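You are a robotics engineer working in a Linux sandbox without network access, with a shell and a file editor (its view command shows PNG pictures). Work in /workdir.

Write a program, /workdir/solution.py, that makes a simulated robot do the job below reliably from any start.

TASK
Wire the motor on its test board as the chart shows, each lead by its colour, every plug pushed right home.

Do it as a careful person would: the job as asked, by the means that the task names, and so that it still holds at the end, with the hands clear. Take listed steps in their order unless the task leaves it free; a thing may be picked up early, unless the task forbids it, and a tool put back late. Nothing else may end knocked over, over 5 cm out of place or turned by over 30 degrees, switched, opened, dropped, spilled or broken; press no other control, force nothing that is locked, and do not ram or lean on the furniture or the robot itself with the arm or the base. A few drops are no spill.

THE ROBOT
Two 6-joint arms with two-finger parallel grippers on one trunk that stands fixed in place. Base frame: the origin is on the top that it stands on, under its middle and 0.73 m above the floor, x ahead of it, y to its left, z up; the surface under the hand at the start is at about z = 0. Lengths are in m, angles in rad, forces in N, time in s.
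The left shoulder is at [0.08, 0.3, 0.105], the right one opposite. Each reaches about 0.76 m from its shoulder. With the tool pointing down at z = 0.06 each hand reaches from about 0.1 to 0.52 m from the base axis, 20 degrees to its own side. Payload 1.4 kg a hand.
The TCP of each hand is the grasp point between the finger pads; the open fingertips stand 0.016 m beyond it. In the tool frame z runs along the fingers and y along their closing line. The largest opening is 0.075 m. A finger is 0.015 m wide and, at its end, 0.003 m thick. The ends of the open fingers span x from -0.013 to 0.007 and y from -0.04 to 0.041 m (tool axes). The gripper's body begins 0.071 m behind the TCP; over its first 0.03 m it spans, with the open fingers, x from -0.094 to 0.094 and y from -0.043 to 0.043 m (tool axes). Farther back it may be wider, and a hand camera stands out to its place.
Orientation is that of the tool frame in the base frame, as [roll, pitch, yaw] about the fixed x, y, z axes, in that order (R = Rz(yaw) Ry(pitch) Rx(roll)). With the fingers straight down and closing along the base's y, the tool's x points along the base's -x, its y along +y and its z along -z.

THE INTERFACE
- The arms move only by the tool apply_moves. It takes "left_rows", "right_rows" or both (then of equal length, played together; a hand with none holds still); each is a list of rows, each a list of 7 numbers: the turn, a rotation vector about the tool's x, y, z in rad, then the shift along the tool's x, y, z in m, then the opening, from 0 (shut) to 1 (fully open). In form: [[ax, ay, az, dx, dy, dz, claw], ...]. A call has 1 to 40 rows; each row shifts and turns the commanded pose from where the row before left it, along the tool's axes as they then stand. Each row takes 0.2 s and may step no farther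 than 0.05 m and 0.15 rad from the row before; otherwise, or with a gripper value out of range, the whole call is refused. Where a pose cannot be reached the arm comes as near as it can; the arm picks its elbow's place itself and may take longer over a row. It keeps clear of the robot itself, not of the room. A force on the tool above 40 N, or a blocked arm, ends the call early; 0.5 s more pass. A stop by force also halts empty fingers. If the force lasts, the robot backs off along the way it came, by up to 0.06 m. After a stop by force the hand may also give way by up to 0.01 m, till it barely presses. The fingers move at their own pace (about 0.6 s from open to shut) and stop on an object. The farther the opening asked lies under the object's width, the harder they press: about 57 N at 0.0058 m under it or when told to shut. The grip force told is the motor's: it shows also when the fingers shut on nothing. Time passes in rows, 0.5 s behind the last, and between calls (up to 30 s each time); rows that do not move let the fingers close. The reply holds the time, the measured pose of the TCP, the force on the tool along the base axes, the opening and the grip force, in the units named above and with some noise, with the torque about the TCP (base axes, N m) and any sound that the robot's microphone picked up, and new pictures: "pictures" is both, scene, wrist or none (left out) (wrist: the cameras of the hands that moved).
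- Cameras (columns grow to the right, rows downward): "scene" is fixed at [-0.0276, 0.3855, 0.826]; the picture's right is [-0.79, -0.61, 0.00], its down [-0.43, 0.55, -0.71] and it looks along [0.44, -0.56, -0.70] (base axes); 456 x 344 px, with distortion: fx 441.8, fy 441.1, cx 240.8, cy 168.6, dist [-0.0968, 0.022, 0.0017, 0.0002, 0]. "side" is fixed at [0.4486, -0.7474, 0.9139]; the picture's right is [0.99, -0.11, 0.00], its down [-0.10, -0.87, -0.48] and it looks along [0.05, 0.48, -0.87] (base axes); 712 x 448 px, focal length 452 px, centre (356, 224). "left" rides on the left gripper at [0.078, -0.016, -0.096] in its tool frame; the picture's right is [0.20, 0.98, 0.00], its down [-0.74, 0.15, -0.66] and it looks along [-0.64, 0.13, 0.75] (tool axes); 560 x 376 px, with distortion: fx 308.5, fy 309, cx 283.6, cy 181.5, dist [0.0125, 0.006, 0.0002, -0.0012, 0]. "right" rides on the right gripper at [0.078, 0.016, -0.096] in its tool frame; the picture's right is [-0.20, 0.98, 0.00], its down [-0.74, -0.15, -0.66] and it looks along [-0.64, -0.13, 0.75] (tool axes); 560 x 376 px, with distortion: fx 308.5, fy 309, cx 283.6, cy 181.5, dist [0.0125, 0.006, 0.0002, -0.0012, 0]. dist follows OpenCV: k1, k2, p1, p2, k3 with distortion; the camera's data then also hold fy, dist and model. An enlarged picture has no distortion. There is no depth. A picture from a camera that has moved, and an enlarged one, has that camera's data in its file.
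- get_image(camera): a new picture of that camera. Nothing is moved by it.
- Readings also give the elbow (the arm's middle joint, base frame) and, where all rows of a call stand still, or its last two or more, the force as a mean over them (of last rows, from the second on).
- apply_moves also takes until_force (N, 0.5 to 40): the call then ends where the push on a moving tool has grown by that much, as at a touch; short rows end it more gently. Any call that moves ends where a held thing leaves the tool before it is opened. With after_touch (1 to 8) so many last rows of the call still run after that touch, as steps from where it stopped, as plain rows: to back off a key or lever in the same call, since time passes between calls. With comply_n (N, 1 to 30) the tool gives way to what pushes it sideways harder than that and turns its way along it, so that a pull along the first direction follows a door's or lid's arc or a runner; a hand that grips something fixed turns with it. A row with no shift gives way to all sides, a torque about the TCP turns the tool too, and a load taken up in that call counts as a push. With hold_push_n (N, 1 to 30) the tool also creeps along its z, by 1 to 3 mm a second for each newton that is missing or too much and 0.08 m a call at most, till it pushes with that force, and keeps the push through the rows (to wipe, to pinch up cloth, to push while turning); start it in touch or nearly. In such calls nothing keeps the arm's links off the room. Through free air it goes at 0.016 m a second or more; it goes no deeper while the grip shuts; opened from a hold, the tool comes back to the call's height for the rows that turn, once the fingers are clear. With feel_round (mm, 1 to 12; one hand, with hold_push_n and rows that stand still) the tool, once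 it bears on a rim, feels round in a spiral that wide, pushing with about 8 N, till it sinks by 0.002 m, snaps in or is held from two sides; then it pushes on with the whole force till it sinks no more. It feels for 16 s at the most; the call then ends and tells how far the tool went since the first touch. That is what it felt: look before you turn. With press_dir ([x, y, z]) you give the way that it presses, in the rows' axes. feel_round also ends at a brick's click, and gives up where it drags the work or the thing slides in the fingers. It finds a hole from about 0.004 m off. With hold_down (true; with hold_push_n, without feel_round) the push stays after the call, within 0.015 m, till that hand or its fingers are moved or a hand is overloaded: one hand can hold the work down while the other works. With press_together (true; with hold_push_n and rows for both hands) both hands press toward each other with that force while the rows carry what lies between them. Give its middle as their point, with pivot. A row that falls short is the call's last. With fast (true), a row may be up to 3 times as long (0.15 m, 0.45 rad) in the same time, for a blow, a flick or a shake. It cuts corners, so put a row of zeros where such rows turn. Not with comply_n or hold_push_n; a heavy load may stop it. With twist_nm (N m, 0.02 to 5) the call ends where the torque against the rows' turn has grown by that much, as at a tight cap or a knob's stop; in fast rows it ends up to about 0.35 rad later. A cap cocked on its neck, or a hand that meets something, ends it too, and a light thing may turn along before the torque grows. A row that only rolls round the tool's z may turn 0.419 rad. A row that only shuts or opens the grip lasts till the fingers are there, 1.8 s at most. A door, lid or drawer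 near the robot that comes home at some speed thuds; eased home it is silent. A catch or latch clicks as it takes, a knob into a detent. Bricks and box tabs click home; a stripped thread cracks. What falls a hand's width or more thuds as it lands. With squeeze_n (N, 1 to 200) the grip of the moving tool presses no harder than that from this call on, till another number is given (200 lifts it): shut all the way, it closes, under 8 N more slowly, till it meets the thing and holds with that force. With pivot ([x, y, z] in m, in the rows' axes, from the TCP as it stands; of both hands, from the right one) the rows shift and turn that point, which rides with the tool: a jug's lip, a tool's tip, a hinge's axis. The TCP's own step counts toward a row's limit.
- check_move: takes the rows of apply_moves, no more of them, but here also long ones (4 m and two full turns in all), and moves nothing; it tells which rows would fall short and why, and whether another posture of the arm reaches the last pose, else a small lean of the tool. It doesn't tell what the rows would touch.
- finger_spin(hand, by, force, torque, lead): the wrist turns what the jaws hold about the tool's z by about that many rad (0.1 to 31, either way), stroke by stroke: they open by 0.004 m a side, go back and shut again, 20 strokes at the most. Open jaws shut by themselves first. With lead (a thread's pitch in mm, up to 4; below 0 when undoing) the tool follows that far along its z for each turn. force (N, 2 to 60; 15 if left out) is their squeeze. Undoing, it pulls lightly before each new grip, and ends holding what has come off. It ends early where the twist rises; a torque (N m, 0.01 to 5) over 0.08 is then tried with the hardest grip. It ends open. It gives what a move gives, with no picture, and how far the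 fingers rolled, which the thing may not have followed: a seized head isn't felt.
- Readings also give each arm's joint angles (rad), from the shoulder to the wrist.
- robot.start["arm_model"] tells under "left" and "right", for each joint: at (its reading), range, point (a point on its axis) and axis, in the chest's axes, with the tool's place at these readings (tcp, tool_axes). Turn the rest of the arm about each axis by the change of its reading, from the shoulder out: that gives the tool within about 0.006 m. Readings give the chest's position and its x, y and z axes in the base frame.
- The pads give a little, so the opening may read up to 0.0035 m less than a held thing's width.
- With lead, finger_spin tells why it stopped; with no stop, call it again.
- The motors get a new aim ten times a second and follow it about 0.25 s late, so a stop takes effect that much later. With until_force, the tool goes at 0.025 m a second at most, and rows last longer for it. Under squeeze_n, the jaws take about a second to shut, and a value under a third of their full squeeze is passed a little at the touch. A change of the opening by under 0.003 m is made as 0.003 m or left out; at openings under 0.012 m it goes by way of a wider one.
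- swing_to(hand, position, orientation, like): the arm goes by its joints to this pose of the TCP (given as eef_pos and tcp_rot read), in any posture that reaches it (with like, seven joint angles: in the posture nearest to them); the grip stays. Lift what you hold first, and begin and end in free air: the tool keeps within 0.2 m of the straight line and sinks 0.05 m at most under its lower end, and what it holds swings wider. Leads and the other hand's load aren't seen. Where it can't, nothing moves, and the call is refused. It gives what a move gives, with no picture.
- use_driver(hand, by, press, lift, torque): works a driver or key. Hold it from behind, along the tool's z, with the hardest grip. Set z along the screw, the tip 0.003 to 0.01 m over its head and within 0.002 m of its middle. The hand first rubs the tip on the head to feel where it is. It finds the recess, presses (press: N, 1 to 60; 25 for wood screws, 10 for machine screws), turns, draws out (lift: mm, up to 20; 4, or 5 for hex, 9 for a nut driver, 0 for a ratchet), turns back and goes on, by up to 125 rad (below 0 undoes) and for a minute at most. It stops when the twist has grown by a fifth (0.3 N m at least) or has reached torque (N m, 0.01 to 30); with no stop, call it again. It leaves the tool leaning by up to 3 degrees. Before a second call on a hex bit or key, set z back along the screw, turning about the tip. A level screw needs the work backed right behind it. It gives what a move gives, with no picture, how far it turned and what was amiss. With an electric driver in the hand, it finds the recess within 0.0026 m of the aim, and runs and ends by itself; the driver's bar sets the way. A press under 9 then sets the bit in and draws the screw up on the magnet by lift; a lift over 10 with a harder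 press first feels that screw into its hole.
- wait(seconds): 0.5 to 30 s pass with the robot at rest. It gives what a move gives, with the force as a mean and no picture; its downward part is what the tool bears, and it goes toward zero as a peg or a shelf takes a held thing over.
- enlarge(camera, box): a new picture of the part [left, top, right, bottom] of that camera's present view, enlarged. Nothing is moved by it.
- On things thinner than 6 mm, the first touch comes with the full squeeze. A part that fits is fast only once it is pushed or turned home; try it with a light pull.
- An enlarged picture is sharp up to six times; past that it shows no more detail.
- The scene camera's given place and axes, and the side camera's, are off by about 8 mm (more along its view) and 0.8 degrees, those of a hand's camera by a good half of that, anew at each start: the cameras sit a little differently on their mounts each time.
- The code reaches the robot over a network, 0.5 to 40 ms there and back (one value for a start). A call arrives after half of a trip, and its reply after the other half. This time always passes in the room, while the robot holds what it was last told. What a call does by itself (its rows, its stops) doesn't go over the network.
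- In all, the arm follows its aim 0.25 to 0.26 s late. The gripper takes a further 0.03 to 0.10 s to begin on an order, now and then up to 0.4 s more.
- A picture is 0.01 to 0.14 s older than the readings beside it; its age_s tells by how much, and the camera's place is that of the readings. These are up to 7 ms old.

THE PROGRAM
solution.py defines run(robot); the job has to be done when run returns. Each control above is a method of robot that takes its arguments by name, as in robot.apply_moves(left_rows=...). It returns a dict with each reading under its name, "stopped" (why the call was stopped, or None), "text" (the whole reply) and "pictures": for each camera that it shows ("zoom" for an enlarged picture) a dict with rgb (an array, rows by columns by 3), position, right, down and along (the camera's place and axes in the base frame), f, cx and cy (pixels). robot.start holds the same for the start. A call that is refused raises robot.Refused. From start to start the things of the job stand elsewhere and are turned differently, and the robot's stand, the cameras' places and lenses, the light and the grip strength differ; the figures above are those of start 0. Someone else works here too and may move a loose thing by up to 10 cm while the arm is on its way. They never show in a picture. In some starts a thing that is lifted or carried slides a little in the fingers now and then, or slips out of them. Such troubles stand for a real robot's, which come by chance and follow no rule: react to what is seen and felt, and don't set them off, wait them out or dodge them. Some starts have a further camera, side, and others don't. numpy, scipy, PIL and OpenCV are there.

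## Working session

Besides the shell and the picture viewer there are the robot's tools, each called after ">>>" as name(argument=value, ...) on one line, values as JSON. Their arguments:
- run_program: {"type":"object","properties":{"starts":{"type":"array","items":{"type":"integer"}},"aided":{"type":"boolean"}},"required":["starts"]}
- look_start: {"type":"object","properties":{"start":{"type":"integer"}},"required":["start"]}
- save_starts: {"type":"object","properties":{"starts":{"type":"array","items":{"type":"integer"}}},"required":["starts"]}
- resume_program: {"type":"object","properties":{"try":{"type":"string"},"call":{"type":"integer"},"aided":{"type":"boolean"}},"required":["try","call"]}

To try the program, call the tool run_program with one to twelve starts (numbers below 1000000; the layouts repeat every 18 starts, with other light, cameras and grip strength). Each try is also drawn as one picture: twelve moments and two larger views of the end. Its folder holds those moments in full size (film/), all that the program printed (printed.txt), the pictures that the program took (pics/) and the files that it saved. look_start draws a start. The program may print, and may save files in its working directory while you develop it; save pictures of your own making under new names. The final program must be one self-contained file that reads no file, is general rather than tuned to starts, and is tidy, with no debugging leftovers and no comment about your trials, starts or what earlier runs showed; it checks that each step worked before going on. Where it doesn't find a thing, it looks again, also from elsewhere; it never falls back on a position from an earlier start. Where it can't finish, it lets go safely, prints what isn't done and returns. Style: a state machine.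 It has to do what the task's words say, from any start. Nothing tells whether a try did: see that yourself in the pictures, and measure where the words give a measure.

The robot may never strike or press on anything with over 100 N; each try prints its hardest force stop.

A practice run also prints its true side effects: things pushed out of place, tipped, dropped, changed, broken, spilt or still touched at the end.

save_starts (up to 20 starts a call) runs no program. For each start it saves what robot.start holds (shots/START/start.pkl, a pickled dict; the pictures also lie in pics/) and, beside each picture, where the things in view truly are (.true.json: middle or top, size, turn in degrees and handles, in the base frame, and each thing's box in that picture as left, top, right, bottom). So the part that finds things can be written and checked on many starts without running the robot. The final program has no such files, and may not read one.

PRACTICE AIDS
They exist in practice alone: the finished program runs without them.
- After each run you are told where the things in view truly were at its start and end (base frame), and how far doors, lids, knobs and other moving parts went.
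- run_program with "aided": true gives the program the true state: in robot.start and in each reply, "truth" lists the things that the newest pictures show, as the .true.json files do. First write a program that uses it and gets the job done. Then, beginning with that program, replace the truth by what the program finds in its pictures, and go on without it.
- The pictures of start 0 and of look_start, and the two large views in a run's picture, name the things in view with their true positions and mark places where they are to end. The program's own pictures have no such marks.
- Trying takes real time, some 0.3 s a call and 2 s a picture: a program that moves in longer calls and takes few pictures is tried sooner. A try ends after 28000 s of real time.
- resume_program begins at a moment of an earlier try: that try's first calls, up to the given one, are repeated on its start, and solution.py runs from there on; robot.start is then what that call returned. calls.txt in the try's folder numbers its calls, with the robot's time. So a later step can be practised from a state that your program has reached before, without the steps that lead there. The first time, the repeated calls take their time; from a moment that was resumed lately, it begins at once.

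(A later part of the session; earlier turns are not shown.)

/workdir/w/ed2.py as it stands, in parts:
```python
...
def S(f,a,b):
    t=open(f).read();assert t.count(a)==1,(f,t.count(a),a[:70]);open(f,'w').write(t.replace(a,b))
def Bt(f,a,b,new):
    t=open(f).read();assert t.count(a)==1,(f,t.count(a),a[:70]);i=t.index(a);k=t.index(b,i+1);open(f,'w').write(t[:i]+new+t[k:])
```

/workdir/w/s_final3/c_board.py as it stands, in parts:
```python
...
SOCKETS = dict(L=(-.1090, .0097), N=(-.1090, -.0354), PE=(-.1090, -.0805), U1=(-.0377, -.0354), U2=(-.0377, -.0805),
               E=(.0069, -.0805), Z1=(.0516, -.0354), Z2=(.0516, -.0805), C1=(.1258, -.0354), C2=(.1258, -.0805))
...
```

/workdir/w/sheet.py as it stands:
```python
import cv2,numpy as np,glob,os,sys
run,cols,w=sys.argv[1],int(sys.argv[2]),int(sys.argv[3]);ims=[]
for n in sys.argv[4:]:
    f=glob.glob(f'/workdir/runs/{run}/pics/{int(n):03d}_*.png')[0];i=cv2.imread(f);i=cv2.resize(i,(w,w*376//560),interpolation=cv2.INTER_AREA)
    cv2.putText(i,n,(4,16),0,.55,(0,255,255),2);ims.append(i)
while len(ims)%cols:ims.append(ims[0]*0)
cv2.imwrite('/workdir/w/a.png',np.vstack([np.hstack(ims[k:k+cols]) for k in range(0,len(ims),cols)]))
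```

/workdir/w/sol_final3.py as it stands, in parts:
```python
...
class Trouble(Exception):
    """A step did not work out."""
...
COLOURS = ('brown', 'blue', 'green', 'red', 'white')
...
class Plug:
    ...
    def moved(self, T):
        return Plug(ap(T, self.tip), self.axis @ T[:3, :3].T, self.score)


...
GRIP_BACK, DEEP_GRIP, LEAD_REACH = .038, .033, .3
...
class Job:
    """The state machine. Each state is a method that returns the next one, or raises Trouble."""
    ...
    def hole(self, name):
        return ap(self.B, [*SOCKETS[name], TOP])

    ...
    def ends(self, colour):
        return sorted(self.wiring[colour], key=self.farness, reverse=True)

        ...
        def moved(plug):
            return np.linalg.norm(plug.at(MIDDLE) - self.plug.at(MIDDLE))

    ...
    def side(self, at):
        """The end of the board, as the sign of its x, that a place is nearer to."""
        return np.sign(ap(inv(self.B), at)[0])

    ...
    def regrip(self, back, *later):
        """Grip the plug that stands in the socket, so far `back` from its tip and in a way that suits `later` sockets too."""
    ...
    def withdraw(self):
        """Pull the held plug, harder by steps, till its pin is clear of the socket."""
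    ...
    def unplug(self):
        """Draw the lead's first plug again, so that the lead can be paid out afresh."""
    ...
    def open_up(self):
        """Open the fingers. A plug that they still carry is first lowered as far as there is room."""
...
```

View /workdir/w/a.png

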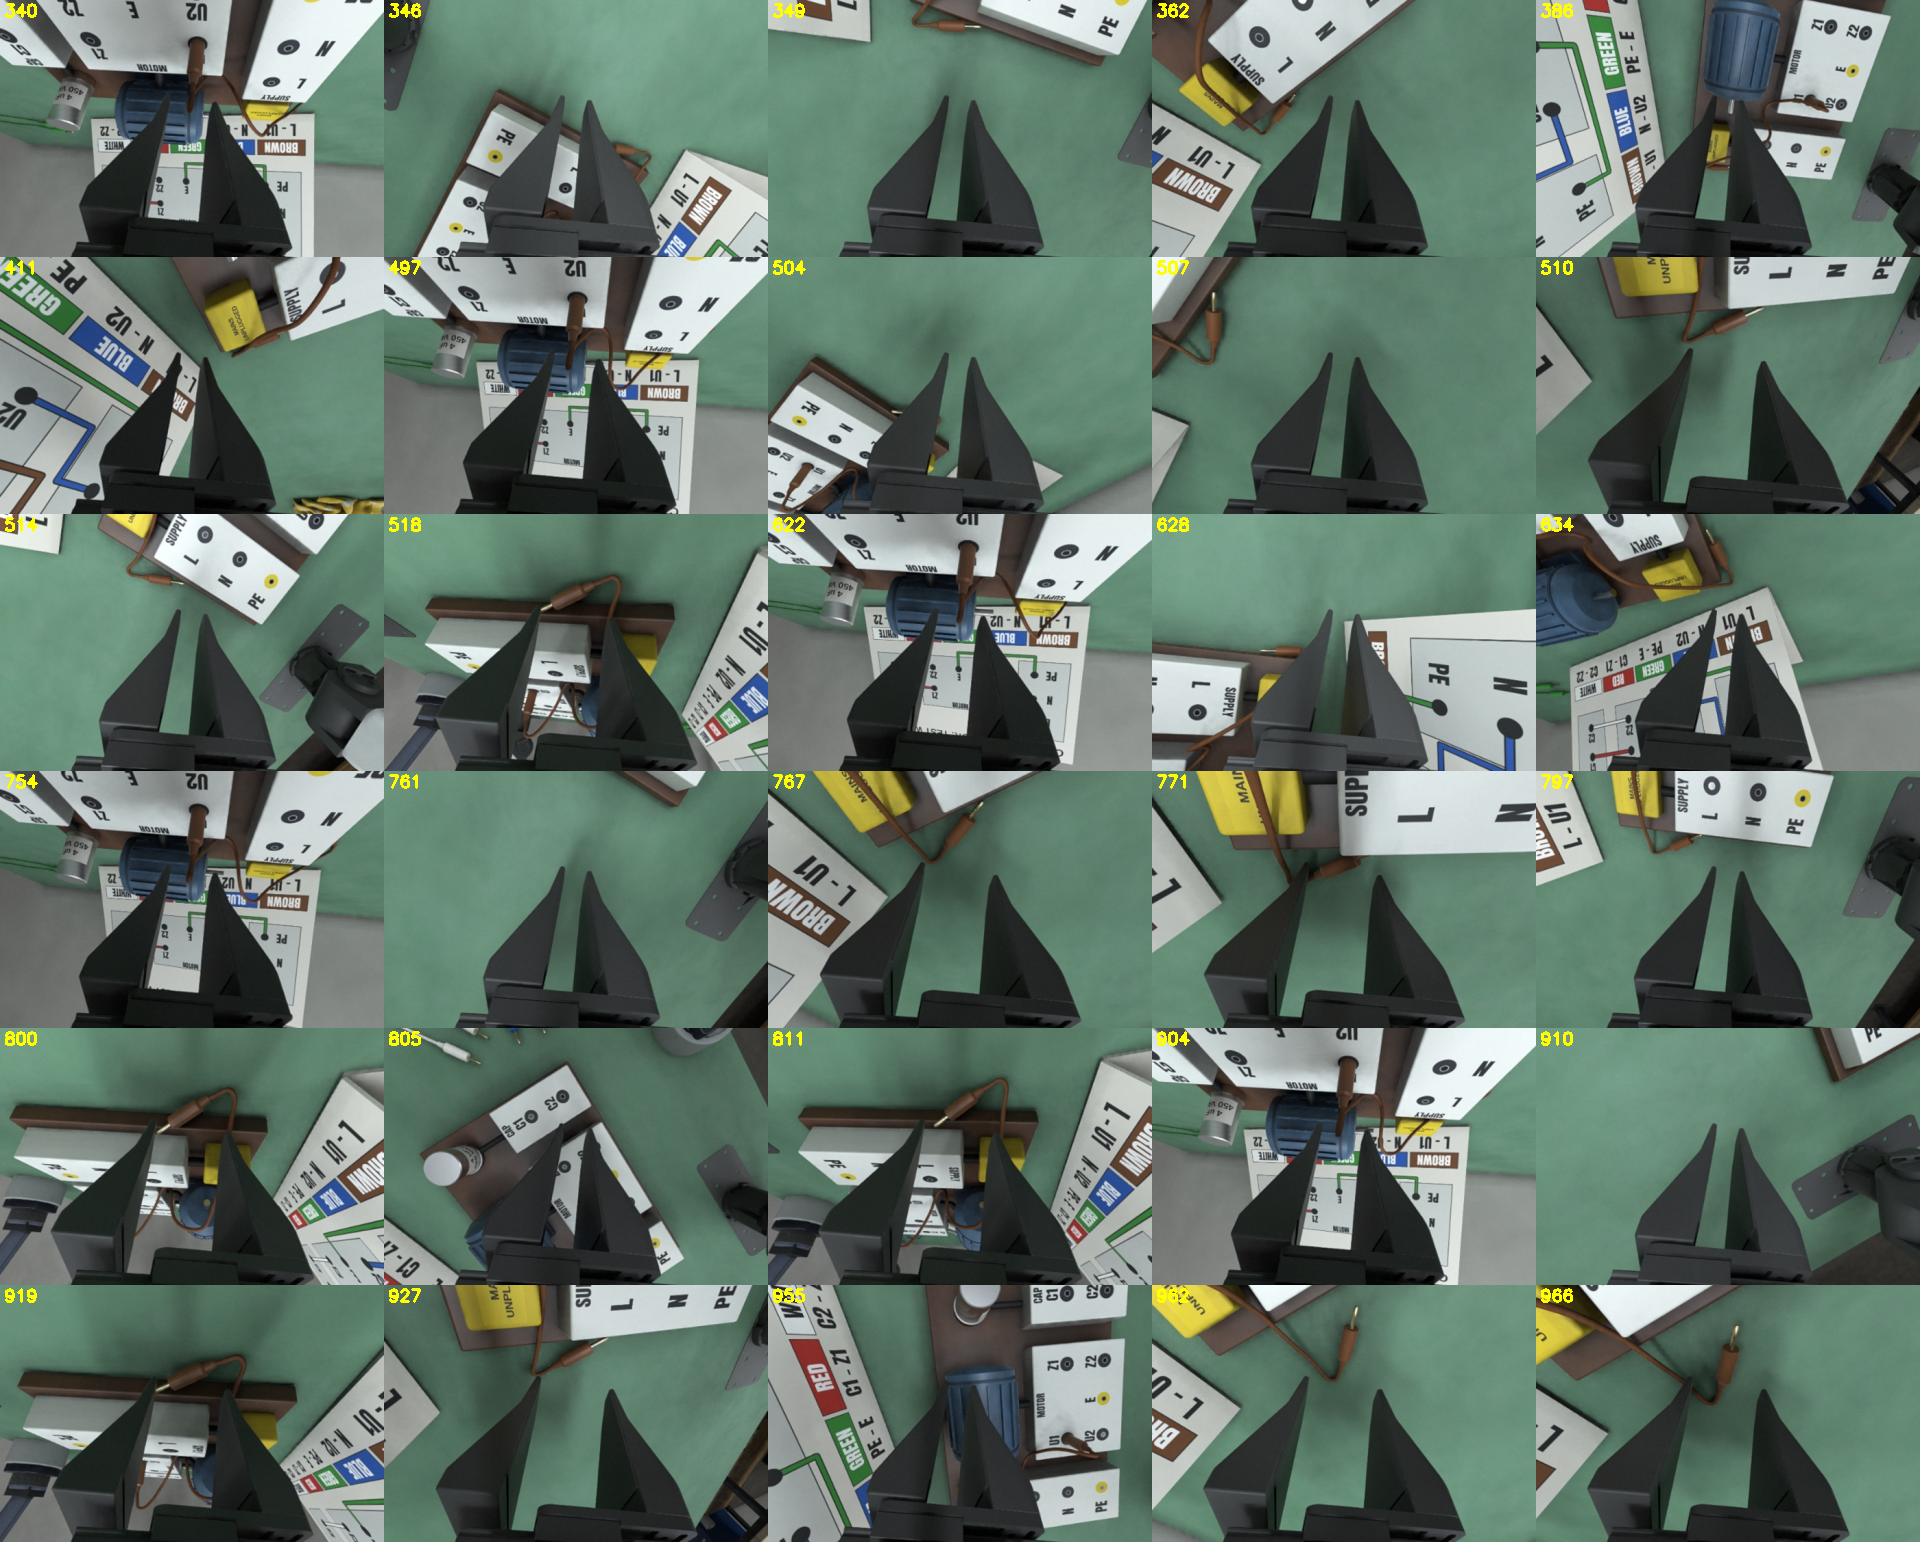

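```bash
cd /workdir/w; grep -n "^SOCKETS" -A4 ../s/c_board.py; cat mk.sh; cat o5.py; echo ----; cat o.py; cat > e.py <<'EOF'
from ed2 import *
Bt(J,'    def unplug(self):','    def open_up(self):','''    def unplug(self):
        """Draw the lead's first plug again to pay the lead out afresh, by turns from the one and the other of its sockets."""
        name = self.ends(self.colour)[self.unplugged[self.colour] % 2]
        self.unplugged[self.colour] += 1
        self.socket = next(taken for taken in self.seated if self.seated[taken] == self.colour)
        self.regrip(DEEP_GRIP, *{name} - {self.socket})
        self.withdraw()
        self.socket, self.anchor, self.landed, self.setbacks = name, None, self.side(self.hole(name)), 0
        self.plug = self.held.moved(self.arm.T)
        return self.hoist

''')
S(J,'''        self.tries, self.looks, self.presses = dict.fromkeys(COLOURS, 0), dict.fromkeys(SOCKETS, 0), dict.fromkeys(SOCKETS, 0)
''','''        self.tries, self.unplugged = dict.fromkeys(COLOURS, 0), dict.fromkeys(COLOURS, 0)
        self.looks, self.presses = dict.fromkeys(SOCKETS, 0), dict.fromkeys(SOCKETS, 0)
''')
EOF
python3 e.py
```

```text
6:SOCKETS = dict(L=(-.1090, .0097), N=(-.1090, -.0354), PE=(-.1090, -.0805), U1=(-.0377, -.0354), U2=(-.0377, -.0805),
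7-               E=(.0069, -.0805), Z1=(.0516, -.0354), Z2=(.0516, -.0805), C1=(.1258, -.0354), C2=(.1258, -.0805))
8-BLOCKS = [(-.1561, -.0863, -.1054, .0449), (-.0608, .0742, -.1054, .0047), (.0977, .1544, -.1054, .0047)]
9-PLATE, MAINS = (-.165, .165, -.115, .115), (-.146, -.097, .062, .102)
10-MOTOR, SHAFT, CAPACITOR = (-.048, .06, .03, .11), (-.072, -.04, .065, .075), (.125, .067)
#!/bin/bash
cd /workdir; cat s/*.py w/dev.py "$@" > solution.py
STOP=40;LIMIT=2600
import sys
_send3=Arm.send
RNG=np.random.default_rng(int(time.time()*1000)%100000);SEEN={}
def _send4(self,aims,*a,**k):
    f=sys._getframe(1);names=[]
    while f and f.f_code.co_name!='run':
        names.append(f'{f.f_code.co_name}:{f.f_lineno}');f=f.f_back
    key=tuple(names[-2:]);SEEN[key]=SEEN.get(key,0)+1
    if RNG.random()<(.045 if SEEN[key]<=10 else .01) and len(TROUBLES)<11:
        late=RNG.random()<.6
        if late:_send3(self,aims,*a,**k)
        self.aim=None
        raise Stopped(f'INJECTED {"after" if late else "before"} '+' '.join(names[::-1]))
    return _send3(self,aims,*a,**k)
Arm.send=_send4
----
STOP=25;LIMIT=2600
```

```bash
cd /workdir; cat > w/o6.py <<'EOF'
STOP=60;LIMIT=3000
_seek=Job.seek
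def seek(self):
    if self.anchor is not None and self.unplugged[self.colour]<2:
        self.unplugged[self.colour]=1
        raise Trouble('INJ')
    return _seek(self)
Job.seek=seek
EOF
bash w/mk.sh w/o6.py; python3 -c "import solution"
```

```text
(no output)
```

>>> run_program(starts=[232,226,201,228])

```text
start 232: the program ran to its end; ended at 1937 s after 1869 calls; force stops 0; side effects: none; picture: runs/070_start232/film.png
truly, at the start (base frame, m): brown lead middle [0.44, -0.284, 0.002]; brown plug middle [0.468, -0.174, 0.006], turned -17.0 degrees; brown plug middle [0.48, -0.178, 0.006], turned 128.0 degrees; blue lead middle [0.162, -0.228, 0.002]; blue plug middle [0.169, -0.113, 0.006], turned -10.0 degrees; blue plug middle [0.204, -0.121, 0.006], turned -10.0 degrees; green lead middle [0.55, -0.308, 0.002]; green plug middle [0.556, -0.193, 0.006], turned -6.0 degrees; green plug middle [0.591, -0.201, 0.006], turned -10.0 degrees; red lead middle [0.425, -0.328, 0.006]; red plug middle [0.398, -0.215, 0.006], turned -156.0 degrees; red plug middle [0.423, -0.222, 0.008], turned 127.0 degrees; white lead middle [0.33, -0.236, 0.002]; white plug middle [0.26, -0.148, 0.006], turned 89.0 degrees; white plug middle [0.289, -0.126, 0.006], turned 32.0 degrees; motor test board middle [0.299, 0.119, 0.048], turned -92.0 degrees
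truly, at the end (base frame, m): brown lead middle [0.304, 0.139, 0.086]; brown plug middle [0.312, 0.226, 0.061], turned 179.0 degrees; brown plug middle [0.265, 0.157, 0.061], turned 129.0 degrees; blue lead middle [0.254, 0.163, 0.089]; blue plug middle [0.268, 0.228, 0.061], turned 121.0 degrees; blue plug middle [0.22, 0.159, 0.061], turned -14.0 degrees; green lead middle [0.229, 0.122, 0.087]; green plug middle [0.223, 0.23, 0.061], turned -151.0 degrees; green plug middle [0.218, 0.114, 0.061], turned 143.0 degrees; red lead middle [0.314, 0.027, 0.084]; red plug middle [0.259, -0.006, 0.061], turned -50.0 degrees; red plug middle [0.262, 0.068, 0.061], turned 32.0 degrees; white lead middle [0.246, 0.008, 0.097]; white plug middle [0.214, -0.004, 0.061], turned -102.0 degrees; white plug middle [0.217, 0.07, 0.061], turned 117.0 degrees; motor test board middle [0.299, 0.119, 0.048], turned -92.0 degrees
Trouble in seek: INJ
Trouble in seek: INJ
Trouble in seek: INJ
Trouble in seek: INJ
Trouble in seek: INJ
Trouble in seek: INJ
Trouble in seek: INJ
Trouble in seek: INJ
Trouble in seek: INJ
Trouble in seek: INJ
Trouble in seek: INJ
Trouble in seek: INJ
Trouble in unplug: the plug is not drawn
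Trouble in seek: INJ
Trouble in seek: INJ
Trouble in seek: INJ

start 226: the program ran to its end; ended at 2014 s after 1994 calls; force stops 0; side effects: none; picture: runs/070_start226/film.png
truly, at the start (base frame, m): brown lead middle [0.428, -0.277, 0.002]; brown plug middle [0.394, -0.168, 0.006], turned 14.0 degrees; brown plug middle [0.43, -0.163, 0.006], turned 10.0 degrees; blue lead middle [0.139, -0.177, 0.002]; blue plug middle [0.124, -0.063, 0.006], turned 1.0 degrees; blue plug middle [0.16, -0.064, 0.006], turned 1.0 degrees; green lead middle [0.502, -0.275, 0.002]; green plug middle [0.495, -0.16, 0.006], turned 0.0 degrees; green plug middle [0.531, -0.164, 0.006], turned -4.0 degrees; red lead middle [0.33, -0.227, 0.002]; red plug middle [0.314, -0.114, 0.006], turned 71.0 degrees; red plug middle [0.35, -0.114, 0.006], turned 174.0 degrees; white lead middle [0.226, -0.206, 0.002]; white plug middle [0.224, -0.091, 0.006], turned -2.0 degrees; white plug middle [0.26, -0.096, 0.006], turned -6.0 degrees; motor test board middle [0.273, 0.171, 0.048], turned -83.0 degrees
truly, at the end (base frame, m): brown lead middle [0.266, 0.217, 0.066]; brown plug middle [0.27, 0.279, 0.061], turned -156.0 degrees; brown plug middle [0.234, 0.204, 0.061], turned -160.0 degrees; blue lead middle [0.258, 0.211, 0.07]; blue plug middle [0.189, 0.198, 0.061], turned -63.0 degrees; blue plug middle [0.226, 0.274, 0.061], turned -118.0 degrees; green lead middle [0.225, 0.177, 0.092]; green plug middle [0.181, 0.269, 0.061], turned -143.0 degrees; green plug middle [0.195, 0.154, 0.061], turned -178.0 degrees; red lead middle [0.295, 0.065, 0.082]; red plug middle [0.245, 0.115, 0.061], turned 148.0 degrees; red plug middle [0.254, 0.042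, 0.061], turned 136.0 degrees; white lead middle [0.249, 0.034, 0.093]; white plug middle [0.2, 0.11, 0.061], turned 137.0 degrees; white plug middle [0.209, 0.036, 0.061], turned -1.0 degrees; motor test board middle [0.273, 0.171, 0.048], turned -83.0 degrees
Trouble in seek: INJ
Trouble in seek: INJ
Trouble in seek: INJ
Trouble in rear: a move was stopped: stopped in row 5 (left hand): the held thing left the tool; the commanded pose is now the measured one
Trouble in seek: INJ
Trouble in seek: INJ
Trouble in seek: INJ
Trouble in seek: INJ
Trouble in seek: INJ
Trouble in seek: INJ
Trouble in seek: INJ
Trouble in seek: INJ
Trouble in seek: INJ
Trouble in seek: INJ
Trouble in seek: INJ
Trouble in seek: INJ

start 201: the program ran to its end; ended at 1821 s after 1891 calls; force stops 0; side effects: none; picture: runs/070_start201/film.png
truly, at the start (base frame, m): brown lead middle [0.682, -0.305, 0.002]; brown plug middle [0.583, -0.247, 0.006], turned 57.0 degrees; brown plug middle [0.605, -0.219, 0.006], turned 53.0 degrees; blue lead middle [0.467, -0.528, 0.002]; blue plug middle [0.389, -0.444, 0.006], turned 36.0 degrees; blue plug middle [0.419, -0.424, 0.006], turned 36.0 degrees; green lead middle [0.712, -0.261, 0.002]; green plug middle [0.622, -0.189, 0.006], turned 48.0 degrees; red lead middle [0.619, -0.363, 0.002]; red plug middle [0.528, -0.294, 0.006], turned 115.0 degrees; red plug middle [0.554, -0.269, 0.006], turned -142.0 degrees; white lead middle [0.585, -0.438, 0.002]; white plug middle [0.499, -0.362, 0.006], turned 45.0 degrees; white plug middle [0.527, -0.339, 0.006], turned 41.0 degrees; motor test board middle [0.353, -0.158, 0.048], turned -48.0 degrees; wiring chart middle [0.493, 0.048, 0.133], turned -45.0 degrees
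truly, at the end (base frame, m): brown lead middle [0.353, -0.086, 0.089]; brown plug middle [0.302, -0.154, 0.061], turned -67.0 degrees; brown plug middle [0.288, -0.071, 0.061], turned -155.0 degrees; blue lead middle [0.238, -0.118, 0.08]; blue plug middle [0.255, -0.101, 0.061], turned -161.0 degrees; blue plug middle [0.268, -0.184, 0.061], turned 31.0 degrees; green lead middle [0.283, -0.213, 0.079]; green plug middle [0.221, -0.132, 0.061], turned -147.0 degrees; green plug middle [0.298, -0.217, 0.061], turned -172.0 degrees; red lead middle [0.444, -0.223, 0.081]; red plug middle [0.362, -0.22, 0.061], turned -161.0 degrees; red plug middle [0.411, -0.275, 0.061], turned 46.0 degrees; white lead middle [0.387, -0.247, 0.091]; white plug middle [0.377, -0.305, 0.061], turned 15.0 degrees; white plug middle [0.328, -0.25, 0.061], turned -155.0 degrees; motor test board middle [0.353, -0.158, 0.048], turned -48.0 degrees
Trouble in seek: INJ
Trouble in seek: INJ
Trouble in seek: INJ
Trouble in seek: INJ
Trouble in seek: INJ
Trouble in seek: INJ
Trouble in seek: INJ
Trouble in seek: INJ
Trouble in seek: INJ
Trouble in seek: INJ
Trouble in seek: INJ
Trouble in seek: INJ
Trouble in seek: INJ
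Trouble in seek: INJ
Trouble in seek: INJ

start 228: the program ran to its end; ended at 2449 s after 2270 calls; force stops 0; side effects: none; picture: runs/070_start228/film.png
truly, at the start (base frame, m): brown lead middle [0.376, -0.208, 0.003]; brown plug middle [0.357, -0.094, 0.006], turned 179.0 degrees; brown plug middle [0.393, -0.096, 0.006], turned -179.0 degrees; blue lead middle [0.274, -0.248, 0.004]; blue plug middle [0.193, -0.166, 0.006], turned -170.0 degrees; blue plug middle [0.223, -0.145, 0.006], turned -146.0 degrees; green lead middle [0.554, -0.283, 0.002]; green plug middle [0.586, -0.173, 0.006], turned -19.0 degrees; green plug middle [0.618, -0.188, 0.006], turned -23.0 degrees; red lead middle [0.422, -0.297, 0.002]; red plug middle [0.363, -0.198, 0.006], turned 18.0 degrees; red plug middle [0.411, -0.182, 0.006], turned -168.0 degrees; white lead middle [0.256, -0.279, 0.004]; white plug middle [0.276, -0.166, 0.006], turned 146.0 degrees; white plug middle [0.311, -0.178, 0.006], turned 160.0 degrees; motor test board middle [0.341, 0.121, 0.048], turned -92.0 degrees
truly, at the end (base frame, m): brown lead middle [0.347, 0.24, 0.084]; brown plug middle [0.356, 0.228, 0.061], turned 151.0 degrees; brown plug middle [0.308, 0.159, 0.061], turned 33.0 degrees; blue lead middle [0.328, 0.168, 0.096]; blue plug middle [0.263, 0.161, 0.061], turned 175.0 degrees; blue plug middle [0.311, 0.23, 0.061], turned -158.0 degrees; green lead middle [0.269, 0.131, 0.079]; green plug middle [0.261, 0.117, 0.061], turned 64.0 degrees; green plug middle [0.266, 0.232, 0.061], turned 32.0 degrees; red lead middle [0.318, -0.004, 0.066]; red plug middle [0.304, 0.07, 0.061], turned 148.0 degrees; red plug middle [0.301, -0.004, 0.061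], turned 99.0 degrees; white lead middle [0.289, 0.033, 0.083]; white plug middle [0.256, -0.001, 0.061], turned 143.0 degrees; white plug middle [0.26, 0.073, 0.064], turned 13.0 degrees; motor test board middle [0.341, 0.121, 0.048], turned -92.0 degrees
Trouble in seek: INJ
Trouble in seek: INJ
Trouble in seek: INJ
Trouble in seek: INJ
Trouble in seek: INJ
Trouble in seek: INJ
Trouble in seek: INJ
Trouble in seek: INJ
Trouble in seek: INJ
Trouble in seek: INJ
Trouble in seek: INJ
Trouble in seek: INJ
Trouble in seek: INJ
Trouble in seek: INJ
Trouble in seek: INJ
Trouble in seek: no loose white plug is seen
Trouble in approach: the plug is not where it was
Trouble in approach: the plug is not where it was
Not done: the white plug in Z2 is not right home.
```

```bash
cd /workdir; ls runs/070_start228; tail -150 runs/070_start228/log.txt | cut -c1-220
```

```text
calls.pkl
calls.txt
film
film.png
log.pks
log.txt
pics
printed.txt
solution.py
  press 9:13.9/13.3 11.5:14.1/14.9 14:14.6/17.9 16.5:15.2/20.5 18:17.3/21.7 20:19.9/22.0 23:20.5/26.3 26:21.3/29.4 [ 6.  -1.8 21.3 -0.6 -1.6  0.8]
release white Z2 call 1830
  board [-0.457 -0.323  1.279] [0.045 0.227 0.117] 6 8 8 6 8 8 0 4 6 6
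  out Z2 3.7 0.62
choose white Z2 call 1838
reseat white Z2 call 1838
  hold ('Z2',) left 29 1.15
  board [0.586 1.102 0.919] [0.184 0.165 0.39 ] 8 8 6 5 7 8 1 4 6 10
  out Z2 4.2 0.56
  regripped 0.0105 [ 0.6  0.2 -0.1  0.   0.   0.4]
press white Z2 call 1848
  press 9:13.7/12.9 11.5:14.0/15.2 14:14.3/17.4 16.5:15.4/19.0 18:17.8/21.6 20:20.1/24.0 23:20.6/26.6 26:21.5/29.5 [ 6.3 -2.  21.5 -0.7 -1.4  1.1]
release white Z2 call 1867
  board [-0.428 -0.296  1.291] [0.029 0.136 0.   ] 8 8 8 7 7 8 0 4 6 8
  out Z2 3.9 0.66
choose white Z2 call 1875
seek white C2 call 1875
TROUBLE no loose white plug is seen
choose white C2 call 1924
seek white C2 call 1924
plan white C2 call 1933
  plan left [ 0.178 -0.095  0.006] -71 1.5 -1 [ 48.  25. -10.] 313
approach white C2 call 1933
  lying False [0. 0. 0.] 0 1.5 fit None
TROUBLE the plug is not where it was
choose white C2 call 1938
seek white C2 call 1938
plan white C2 call 1941
  plan left [ 0.194 -0.087  0.006] -100 1.65 1 [  0. -15.  10.] 43
approach white C2 call 1941
  lying True [-12.886  26.606  10.455] 52 1.61 fit None
  lying False [0. 0. 0.] 0 1.65 fit None
  lying True [ -0.047  -9.87  -10.455] -16 1.29 fit [0.079 1.767 1.968] [1.469 3.148] 0.45
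  lying False [0. 0. 0.] 0 0.45 fit None
TROUBLE the plug is not where it was
unplug white C2 call 1955
  hold ('Z2', 'C2') left 29 1.78
  board [0.146 1.157 0.649] [0.125 0.231 0.325] 8 7 0 6 6 6 0 4 6 10
  out Z2 3.6 0.64
  regripped 0.0105 [-0.3  0.7 -0.9  0.1 -0.  -0. ]
  pull 3 [-1.3  0.7 11.2  0.1  0.2 -0. ] 0.0105
  pull 5 [-1.5  0.7 10.9  0.1  0.3 -0.1] 0.0105
  pull 7 [-1.7  1.1 10.1  0.2  0.4  0. ] 0.0105
  pull 9 [-2.2  0.7  9.6  0.2  0.5 -0.1] 0.0105
  pull 11 [-22.5  17.6 -22.2   4.9   6.1  -0.6] 0.0105
hoist white C2 call 1981
  spot [ 0.3  -0.06  0.  ]
hover white C2 call 2006
  plugging left 1.07 0
  held [15.015  0.224 38.445] [30.815  0.129] 0.93
aim white C2 call 2012
  board [0.491 0.999 0.839] [0.043 0.185 0.331] 0 0 0 0 0 0 7 4 8 10
  aimed [ 0.3  0.  -1.5 -0.4 -0.3 -0.4]
enter white C2 call 2021
  entry [ 0.1  0.8 -0.3] [-0.2  0.6  0.3] [0.2 0.8 0.5] [-0.2  0.4  0.3] [ 1.5 -0.6  5. ] N [ 1.8 -0.8 10.9 -0.7 -0.6  0.2]
press white C2 call 2034
  press 9:12.2/12.7 11.5:13.6/15.9 14:17.8/16.5* 16.5:19.3/21.0* [ 4.1 -2.4 19.3 -1.1 -1.   0.4]
release white C2 call 2044
  board [0.257 0.468 1.468] [-0.064  0.1    0.25 ] 0 0 0 0 0 0 8 0 7 6
  out C2 1.0 0.73
choose white C2 call 2052
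seek white Z2 call 2052
plan white Z2 call 2058
  plan left [ 0.259 -0.065  0.006] -27 1.98 1 [-12.   0.  -5.] 14
approach white Z2 call 2058
  lying True [-5.664  2.973 -0.   ] 13 2.01 fit [-0.71  -1.569  4.514] [  0.904 -13.014] 0.65
  lying True [ 0.481 -2.043 -4.514] -2 1.88 fit [-0.196  2.002  6.38 ] [  1.476 -13.622] 0.64
pick white Z2 call 2066
  lying True [-0.545 -2.888 -6.38 ] -2 1.81 fit None
  lying False [0. 0. 0.] 0 0.64 fit [-0.644 -0.359 -0.155] [ -0.065 -13.043] 0.65
  gap 0.028 [ 0.912 -1.89   5.408] 1.732 -12.5
  grip 0.0105 [-5.335  1.349  4.794] -67
lay white Z2 call 2080
  laid [ 0.21  -0.18   0.006] 25
choose white Z2 call 2089
seek white Z2 call 2089
plan white Z2 call 2092
  plan left [ 0.204 -0.173  0.006] -69 1.97 1 [0. 0. 0.] 4
approach white Z2 call 2092
  lying True [3.662 4.549 0.   ] 1 1.99 fit [-2.464 -1.023  4.926] [-0.543  2.41 ] 0.67
pick white Z2 call 2096
  lying True [ 1.656  1.27  -4.926] -1 2.0 fit [-2.625 -1.671  4.007] [1.26  2.531] 0.68
  gap 0.028 [ 0.399 -3.126  1.335] 1.732 -7.5
  grip 0.0105 [-2.476  0.106  8.498] 93
rear white Z2 call 2111
  hold ('Z2',) left 29 1.15
  site [ 0.156 -0.089  0.028] -167 [66.    26.758]
  wall [0.4 3.9]
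  arc 3.3:53+27/27 2.4:44+27/31 2.0:42+21/36 2.7:33+14/34 2.3:28+15/35 2.5:15+14/33
  held [17.996  0.003 42.672] [35.12  -0.252] 1.09
hover white Z2 call 2141
  plugging left 1.16 50
  held [18.161  0.101 42.671] [35.194 -0.079] 0.87
  joint [18.071  0.036 42.642] [35.081 -0.221] 1.0
aim white Z2 call 2147
  board [0.213 0.647 1.011] [0.111 0.275 0.42 ] 6 8 4 7 8 3 5 8 6 6
  aimed [-0.5 -0.3 -4.1  0.2 -0.2 -0.3]
enter white Z2 call 2152
  entry [ 0.1  0.3 -0.1] [-0.4 -0.1  0.1] [-0.4  0.1  0.2] [-0.4  0.   0. ] [2.4 1.  4.8] N [ 3.2  1.  10.7 -1.4 -1.2 -0.3]
press white Z2 call 2166
  press 9:11.3/11.2 11.5:12.2/14.2 14:13.3/17.6 16.5:15.3/19.0 18:16.8/21.1 20:19.3/23.6 23:21.2/26.1 26:22.1/29.9* [ 7.2 -1.9 22.1 -2.8 -2.5 -0.3]
release white Z2 call 2184
  board [-0.48  -0.559  1.292] [0.014 0.216 0.08 ] 6 8 8 7 7 4 4 4 2 2
  out Z2 3.6 0.52
choose white Z2 call 2192
inspect white Z2 call 2192
  board [-0.816  1.708 -2.045] [0.401 0.303 0.126] 8 6 8 8 6 0 6 2 4 4
  out L 0.8 0.7
  out N 0.4 0.68
  out PE 0.4 0.65
  out U1 0.4 0.53
choose white None call 2199
inspect white None call 2199
  board [0.328 0.762 0.614] [0.139 0.237 0.263] 8 8 8 0 6 4 8 4 2 6
  out U2 0.8 0.68
  out E 0.5 0.66
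  out Z2 4.0 0.62
choose white None call 2205
inspect white None call 2205
  board [ 0.314 -0.654  0.462] [-0.276  0.036 -0.159] 0 0 0 2 0 0 4 5 2 6
  out Z1 0.6 0.47
  out C1 0.6 0.43
  out C2 0.5 0.64
choose white None call 2211
inspect white None call 2211
  board [ 1.53  -0.818  0.223] [-0.154  0.211 -0.107] 0 0 0 0 0 0 4 4 2 6
  out C1 5.9 0.63
choose white None call 2215
reseat red C1 call 2215
  hold ('C1',) left 29 1.11
  board [0.799 1.003 0.754] [0.017 0.137 0.347] 0 0 0 0 0 0 6 0 0 0
  out C1 0.5 0.52
  regripped 0.0109 [-0.8  0.1 -0.   0.1  0.1  0.1]
press red C1 call 2229
  press 9:17.5/12.3 11.5:17.8/14.4 14:18.2/17.7 16.5:19.7/20.6 18:20.0/20.9 20:23.4/22.4 23:25.3/26.1 26:25.7/29.1 [ 5.8 -2.7 25.7 -0.9 -1.5  0.9]
release red C1 call 2248
  board [-0.628  0.13   0.946] [0.058 0.144 0.065] 0 0 0 0 0 0 6 0 0 0
  out C1 1.1 0.15
choose red C1 call 2256
inspect red C1 call 2256
  board [ 1.45  -0.914 -0.153] [-0.136 -0.05  -0.091] 0 0 0 0 0 0 0 3 3 6
  out C1 3.6 0.33
choose red None call 2260
inspect red None call 2260
  board [-0.527 -1.09   1.107] [-0.144  0.323  0.035] 5 4 8 4 8 6 6 4 4 6
  out C1 0.8 0.61
choose red None call 2264
inspect red None call 2264
finish red None call 2264
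cpu 275.723682082
```

```bash
cd /workdir; grep -n -B28 -A22 "not drawn" runs/070_start232/log.txt | cut -c1-200
```

```text
370-  aimed [ 0.4  0.1 -2.5  0.1 -0.3 -0.4]
371-enter red C1 call 1288
372-  entry [-1.9  0.   1.2] [-1.5 -0.2  4.3] [-0.4 -0.7  6.6] N [-0.4 -0.7  6.6 -0.4 -0.1  0.1]
373-press red C1 call 1294
374-  press 9:12.6/8.5 11.5:14.9/14.8 14:19.5/16.6* 16.5:20.9/21.5* [ 2.6 -2.  20.9 -0.7 -0.9  0.5]
375-release red C1 call 1304
376-  board [0.035 1.091 1.154] [0.015 0.075 0.018] 0 0 0 0 0 0 2 0 8 0
377-  out C1 -0.0 0.66
378-choose red C1 call 1312
379-seek red Z1 call 1312
380-TROUBLE INJ
381-choose red Z1 call 1313
382-seek red Z1 call 1313
383-TROUBLE INJ
384-choose red Z1 call 1314
385-seek red Z1 call 1314
386-TROUBLE INJ
387-unplug red Z1 call 1315
388-  hold ('C1', 'Z1') left 29 1.86
389-  board [-0.249  0.586  1.143] [-0.046 -0.004  0.083] 0 0 0 0 0 0 8 0 7 2
390-  out C1 -0.4 0.71
391-  regripped 0.0107 [-1.4 -0.3  1.2 -0.   0.3  0.2]
392-  pull 3 [-2.8 -0.7 16.7  0.   0.5 -0.1] 0.0107
393-  pull 5 [-3.2 -0.8 16.3 -0.   0.6 -0.2] 0.0107
394-  pull 7 [-3.4 -0.3 15.8  0.1  0.7 -0. ] 0.0107
395-  pull 9 [-2.8 -0.1 15.5  0.1  0.7  0. ] 0.0107
396-  pull 11 [-3.4 -0.9 14.9  0.1  0.7 -0.2] 0.0107
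397-  pull 13 [-25.1  28.5 -32.2   8.5   6.7  -0.8] 0.0014
398:TROUBLE the plug is not drawn
399-open_up red C1 call 1342
400-  board [ 0. -0.  0.] [0. 0. 0.] 0 0 0 0 0 0 0 0 0 0
401-choose red C1 call 1346
402-locate red C1 call 1346
403-  located [ 0.435 -1.424  1.025] -0.1 4 7 2 6 6 8 10 10 8 10
404-choose red C1 call 1349
405-reseat red C1 call 1349
406-  hold ('C1',) left 29 0.85
407-  board [1.537 2.292 0.995] [0.047 0.046 0.279] 0 0 0 0 0 0 4 0 7 0
408-  out C1 6.8 0.57
409-  regripped 0.0106 [0.  0.7 1.1 0.3 0.2 0.1]
410-press red C1 call 1361
411-  press 9:14.2/9.6 11.5:15.7/13.2 14:21.0/15.7 16.5:21.3/20.0 18:22.5/20.8 20:26.2/20.9 23:28.1/24.8 26:28.7/29.2 [ 7.5 -3.  28.7  0.1 -1.4  1.1]
412-release red C1 call 1380
413-  board [-0.191  0.858  1.124] [0.006 0.015 0.058] 0 0 0 0 0 0 6 0 8 0
414-  out C1 0.1 0.7
415-choose red C1 call 1388
416-seek red Z1 call 1388
417-plan red Z1 call 1391
418-  plan left [ 0.306 -0.103  0.006] -40 1.9 1 [-12.   0.  -5.] 14
419-approach red Z1 call 1391
420-  lying True [ 0.431  1.335 -0.   ] 1 1.89 fit [-1.301 -0.527  2.163] [0.551 1.859] 0.71
```

```bash
cd /workdir; grep -n "white Z2\|white C2" runs/070_start228/log.txt | head -40 | tr '\n' ';'; echo; sed -n '/^unplug white/,/^release white Z2 call 1830/p' runs/070_start228/log.txt | head -60 | cut -c1-200; ls runs/070_start228/pics | grep png | awk -F_ '$1>1700 && $1<2260' | sort -n | tr '\n' ' '
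```

```text
460:seek white C2 call 1466;461:plan white C2 call 1469;463:approach white C2 call 1469;465:pick white C2 call 1473;469:lay white C2 call 1488;471:choose white C2 call 1496;472:seek white C2 call 1496;473:plan white C2 call 1501;475:approach white C2 call 1501;477:pick white C2 call 1505;481:rear white C2 call 1522;483:hoist white C2 call 1522;485:rear white C2 call 1548;491:hover white C2 call 1572;495:aim white C2 call 1578;498:enter white C2 call 1587;500:press white C2 call 1599;502:release white C2 call 1609;505:choose white C2 call 1617;506:seek white Z2 call 1617;508:choose white Z2 call 1618;509:seek white Z2 call 1618;511:choose white Z2 call 1619;512:seek white Z2 call 1619;514:unplug white Z2 call 1620;525:hoist white Z2 call 1648;527:hover white Z2 call 1672;533:aim white Z2 call 1684;536:enter white Z2 call 1703;541:hover white Z2 call 1721;545:aim white Z2 call 1727;548:enter white Z2 call 1734;550:press white Z2 call 1742;552:release white Z2 call 1754;555:choose white Z2 call 1762;556:reseat white Z2 call 1762;561:press white Z2 call 1774;563:release white Z2 call 1793;566:choose white Z2 call 1801;567:reseat white Z2 call 1801;
unplug white Z2 call 1620
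  hold ('C2', 'Z2') left 13 1.67
  board [-0.057 -0.324  1.538] [-0.146  0.141 -0.164] 0 0 0 0 0 0 6 4 8 6
  out C2 1.5 0.55
  regripped 0.0105 [-0.3 -0.2  1.4 -0.1  0.2  0.2]
  pull 3 [-1.3  0.1 15.5  0.   0.4  0.2] 0.0105
  pull 5 [-1.4  0.1 15.3  0.1  0.4  0.2] 0.0105
  pull 7 [-1.6  0.1 15.1  0.1  0.4  0.1] 0.0105
  pull 9 [-1.9  0.3 14.9  0.1  0.4  0.1] 0.0105
  pull 11 [-1.9  0.2 13.6  0.2  0.4  0.1] 0.0105
  pull 13 [-14.2  25.  -25.2   7.7   4.3   0.4] 0.0105
hoist white Z2 call 1648
  spot [ 0.3  -0.18  0.  ]
hover white Z2 call 1672
  plugging left 0.87 10
  held [ 8.953 -0.41  39.345] [21.082 -0.999] 0.8
  plugging left 1.05 0
  held [ 5.445  0.12  41.1  ] [13.001  0.147] 0.83
  joint [ 8.541 -0.451 40.35 ] [21.82  -1.574] 0.81
aim white Z2 call 1684
  board [-0.643 -0.567  0.438] [-0.033  0.096 -0.036] 0 0 0 2 1 5 8 8 4 10
  aimed [-0.6  0.4 -1.5 -0.6 -0.4 -0.3]
enter white Z2 call 1703
  entry [-0.8  0.5 -1.4] [-0.4  0.5 -0.9] [-0.6  0.4 -0.9] [-0.8  0.4 -1.3] [-0.  -0.1 -1. ] N [-0.  -0.1 -1.   0.2  0.1 -0.1]
  board [-0.065 -0.25   0.837] [ 0.021 -0.029  0.051] 0 0 0 0 4 4 8 8 4 10
  held [ 5.774  0.066 40.491] [12.774  0.179] 0.73
  MISS [-4.255  0.958 -0.838] [-6.117  1.377  2.552]
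hover white Z2 call 1721
  plugging left 0.96 10
  held [ 5.105  0.369 41.869] [13.45   0.322] 0.84
  joint [ 5.373  0.249 41.287] [13.141  0.294] 0.8
aim white Z2 call 1727
  board [0.735 0.664 0.328] [0.136 0.087 0.206] 0 0 0 5 6 4 4 8 7 10
  aimed [-0.5 -0.1 -1.5 -0.3 -0.3  0.4]
enter white Z2 call 1734
  entry [ 0.6 -0.5  1.5] [ 0.9 -0.6  2.7] [ 1.6 -1.1  4.4] N [ 2.  -1.  10.  -0.4 -0.7 -0.1]
press white Z2 call 1742
  press 9:10.7/11.1 11.5:11.6/13.4 14:13.8/16.5 16.5:14.7/20.1* 18:16.0/20.5* [ 2.6 -1.4 16.  -0.6 -1.  -0.1]
release white Z2 call 1754
  board [0.643 0.304 0.724] [-0.061  0.168  0.083] 0 0 0 5 5 8 4 5 2 10
  out Z2 3.8 0.52
choose white Z2 call 1762
reseat white Z2 call 1762
  hold ('Z2',) left 29 1.15
  board [-0.557 -0.334  1.125] [0.042 0.128 0.058] 8 8 8 6 7 8 2 4 5 10
  out Z2 4.1 0.57
  regripped 0.0105 [-0.8  0.6  1.1 -0.2  0.4  0.2]
press white Z2 call 1774
  press 9:15.1/14.6 11.5:15.4/14.7 14:16.1/18.2 16.5:17.8/19.8 18:19.3/21.0 20:21.3/23.5 23:21.9/26.8 26:22.7/28.7 [ 5.1 -2.5 22.7 -1.4 -1.   1.1]
release white Z2 call 1793
  board [-0.481 -0.105  1.288] [0.054 0.132 0.08 ] 6 8 8 6 7 8 0 4 6 8
  out Z2 3.6 0.58
choose white Z2 call 1801
reseat white Z2 call 1801
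  hold ('Z2',) left 29 1.15
  board [0.172 0.937 0.955] [0.09  0.27  0.313] 8 8 6 6 7 8 2 4 5 10
  out Z2 4.1 0.59
  regripped 0.0105 [-0.3  0.1  0.2  0.2 -0.   0.2]
press white Z2 call 1811
  press 9:13.9/13.3 11.5:14.1/14.9 14:14.6/17.9 16.5:15.2/20.5 18:17.3/21.7 20:19.9/22.0 23:20.5/26.3 26:21.3/29.4 [ 6.  -1.8 21.3 -0.6 -1.6  0.8]
1725_zoom.png 1738_zoom.png 1741_zoom.png 1744_zoom.png 1747_zoom.png 1750_zoom.png 1751_left.png 1783_zoom.png 1784_left.png 1787_zoom.png 1790_zoom.png 1793_zoom.png 1794_left.png 1825_left.png 1826_zoom.png 1827_zoom.png 1834_left.png 1835_zoom.png 1841_zoom.png 1860_zoom.png 1864_left.png 1865_zoom.png 1866_zoom.png 1873_left.png 1874_zoom.png 1878_zoom.png 1897_zoom.png 1902_left.png 1903_zoom.png 1904_zoom.png 1911_left.png 1912_zoom.png 1916_zoom.png 1935_zoom.png 1939_left.png 1940_zoom.png 1941_zoom.png 1946_left.png 1949_left.png 1952_left.png 1955_left.png 1958_left.png 1961_left.png 1964_left.png 1967_left.png 1970_left.png 1974_left.png 1977_left.png 1980_left.png 1983_left.png 1986_left.png 1989_left.png 1992_left.png 1993_zoom.png 1996_left.png 1999_left.png 2002_left.png 2005_left.png 2006_zoom.png 2007_zoom.png 2010_left.png 2013_left.png 2014_zoom.png 2015_zoom.png 2018_left.png 2019_zoom.png 2022_left.png 2023_zoom.png 2024_zoom.png 2030_left.png 2031_zoom.png 2035_zoom.png 2063_zoom.png 2076_zoom.png 2079_zoom.png 2082_zoom.png 2083_left.png 2118_left.png 2119_zoom.png 2120_zoom.png 2125_left.png 2128_left.png 2131_left.png 2132_zoom.png 2135_left.png 2136_zoom.png 2139_left.png 2140_zoom.png 2141_zoom.png 2149_zoom.png 2150_zoom.png 2160_zoom.png 2163_left.png 2166_left.png 2167_zoom.png 2170_left.png 2171_zoom.png 2181_zoom.png 2182_zoom.png 2192_zoom.png 2209_zoom.png 2212_zoom.png 2215_zoom.png 2218_zoom.png 2219_left.png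 
```

```bash
cd /workdir; python3 w/sheet.py 070_start228 4 480 1751 1784 1794 1825 1834 1835 1860 1864 1873 1874 2018 2019 2083 2118 2125 2219
```

```text
(no output)
```

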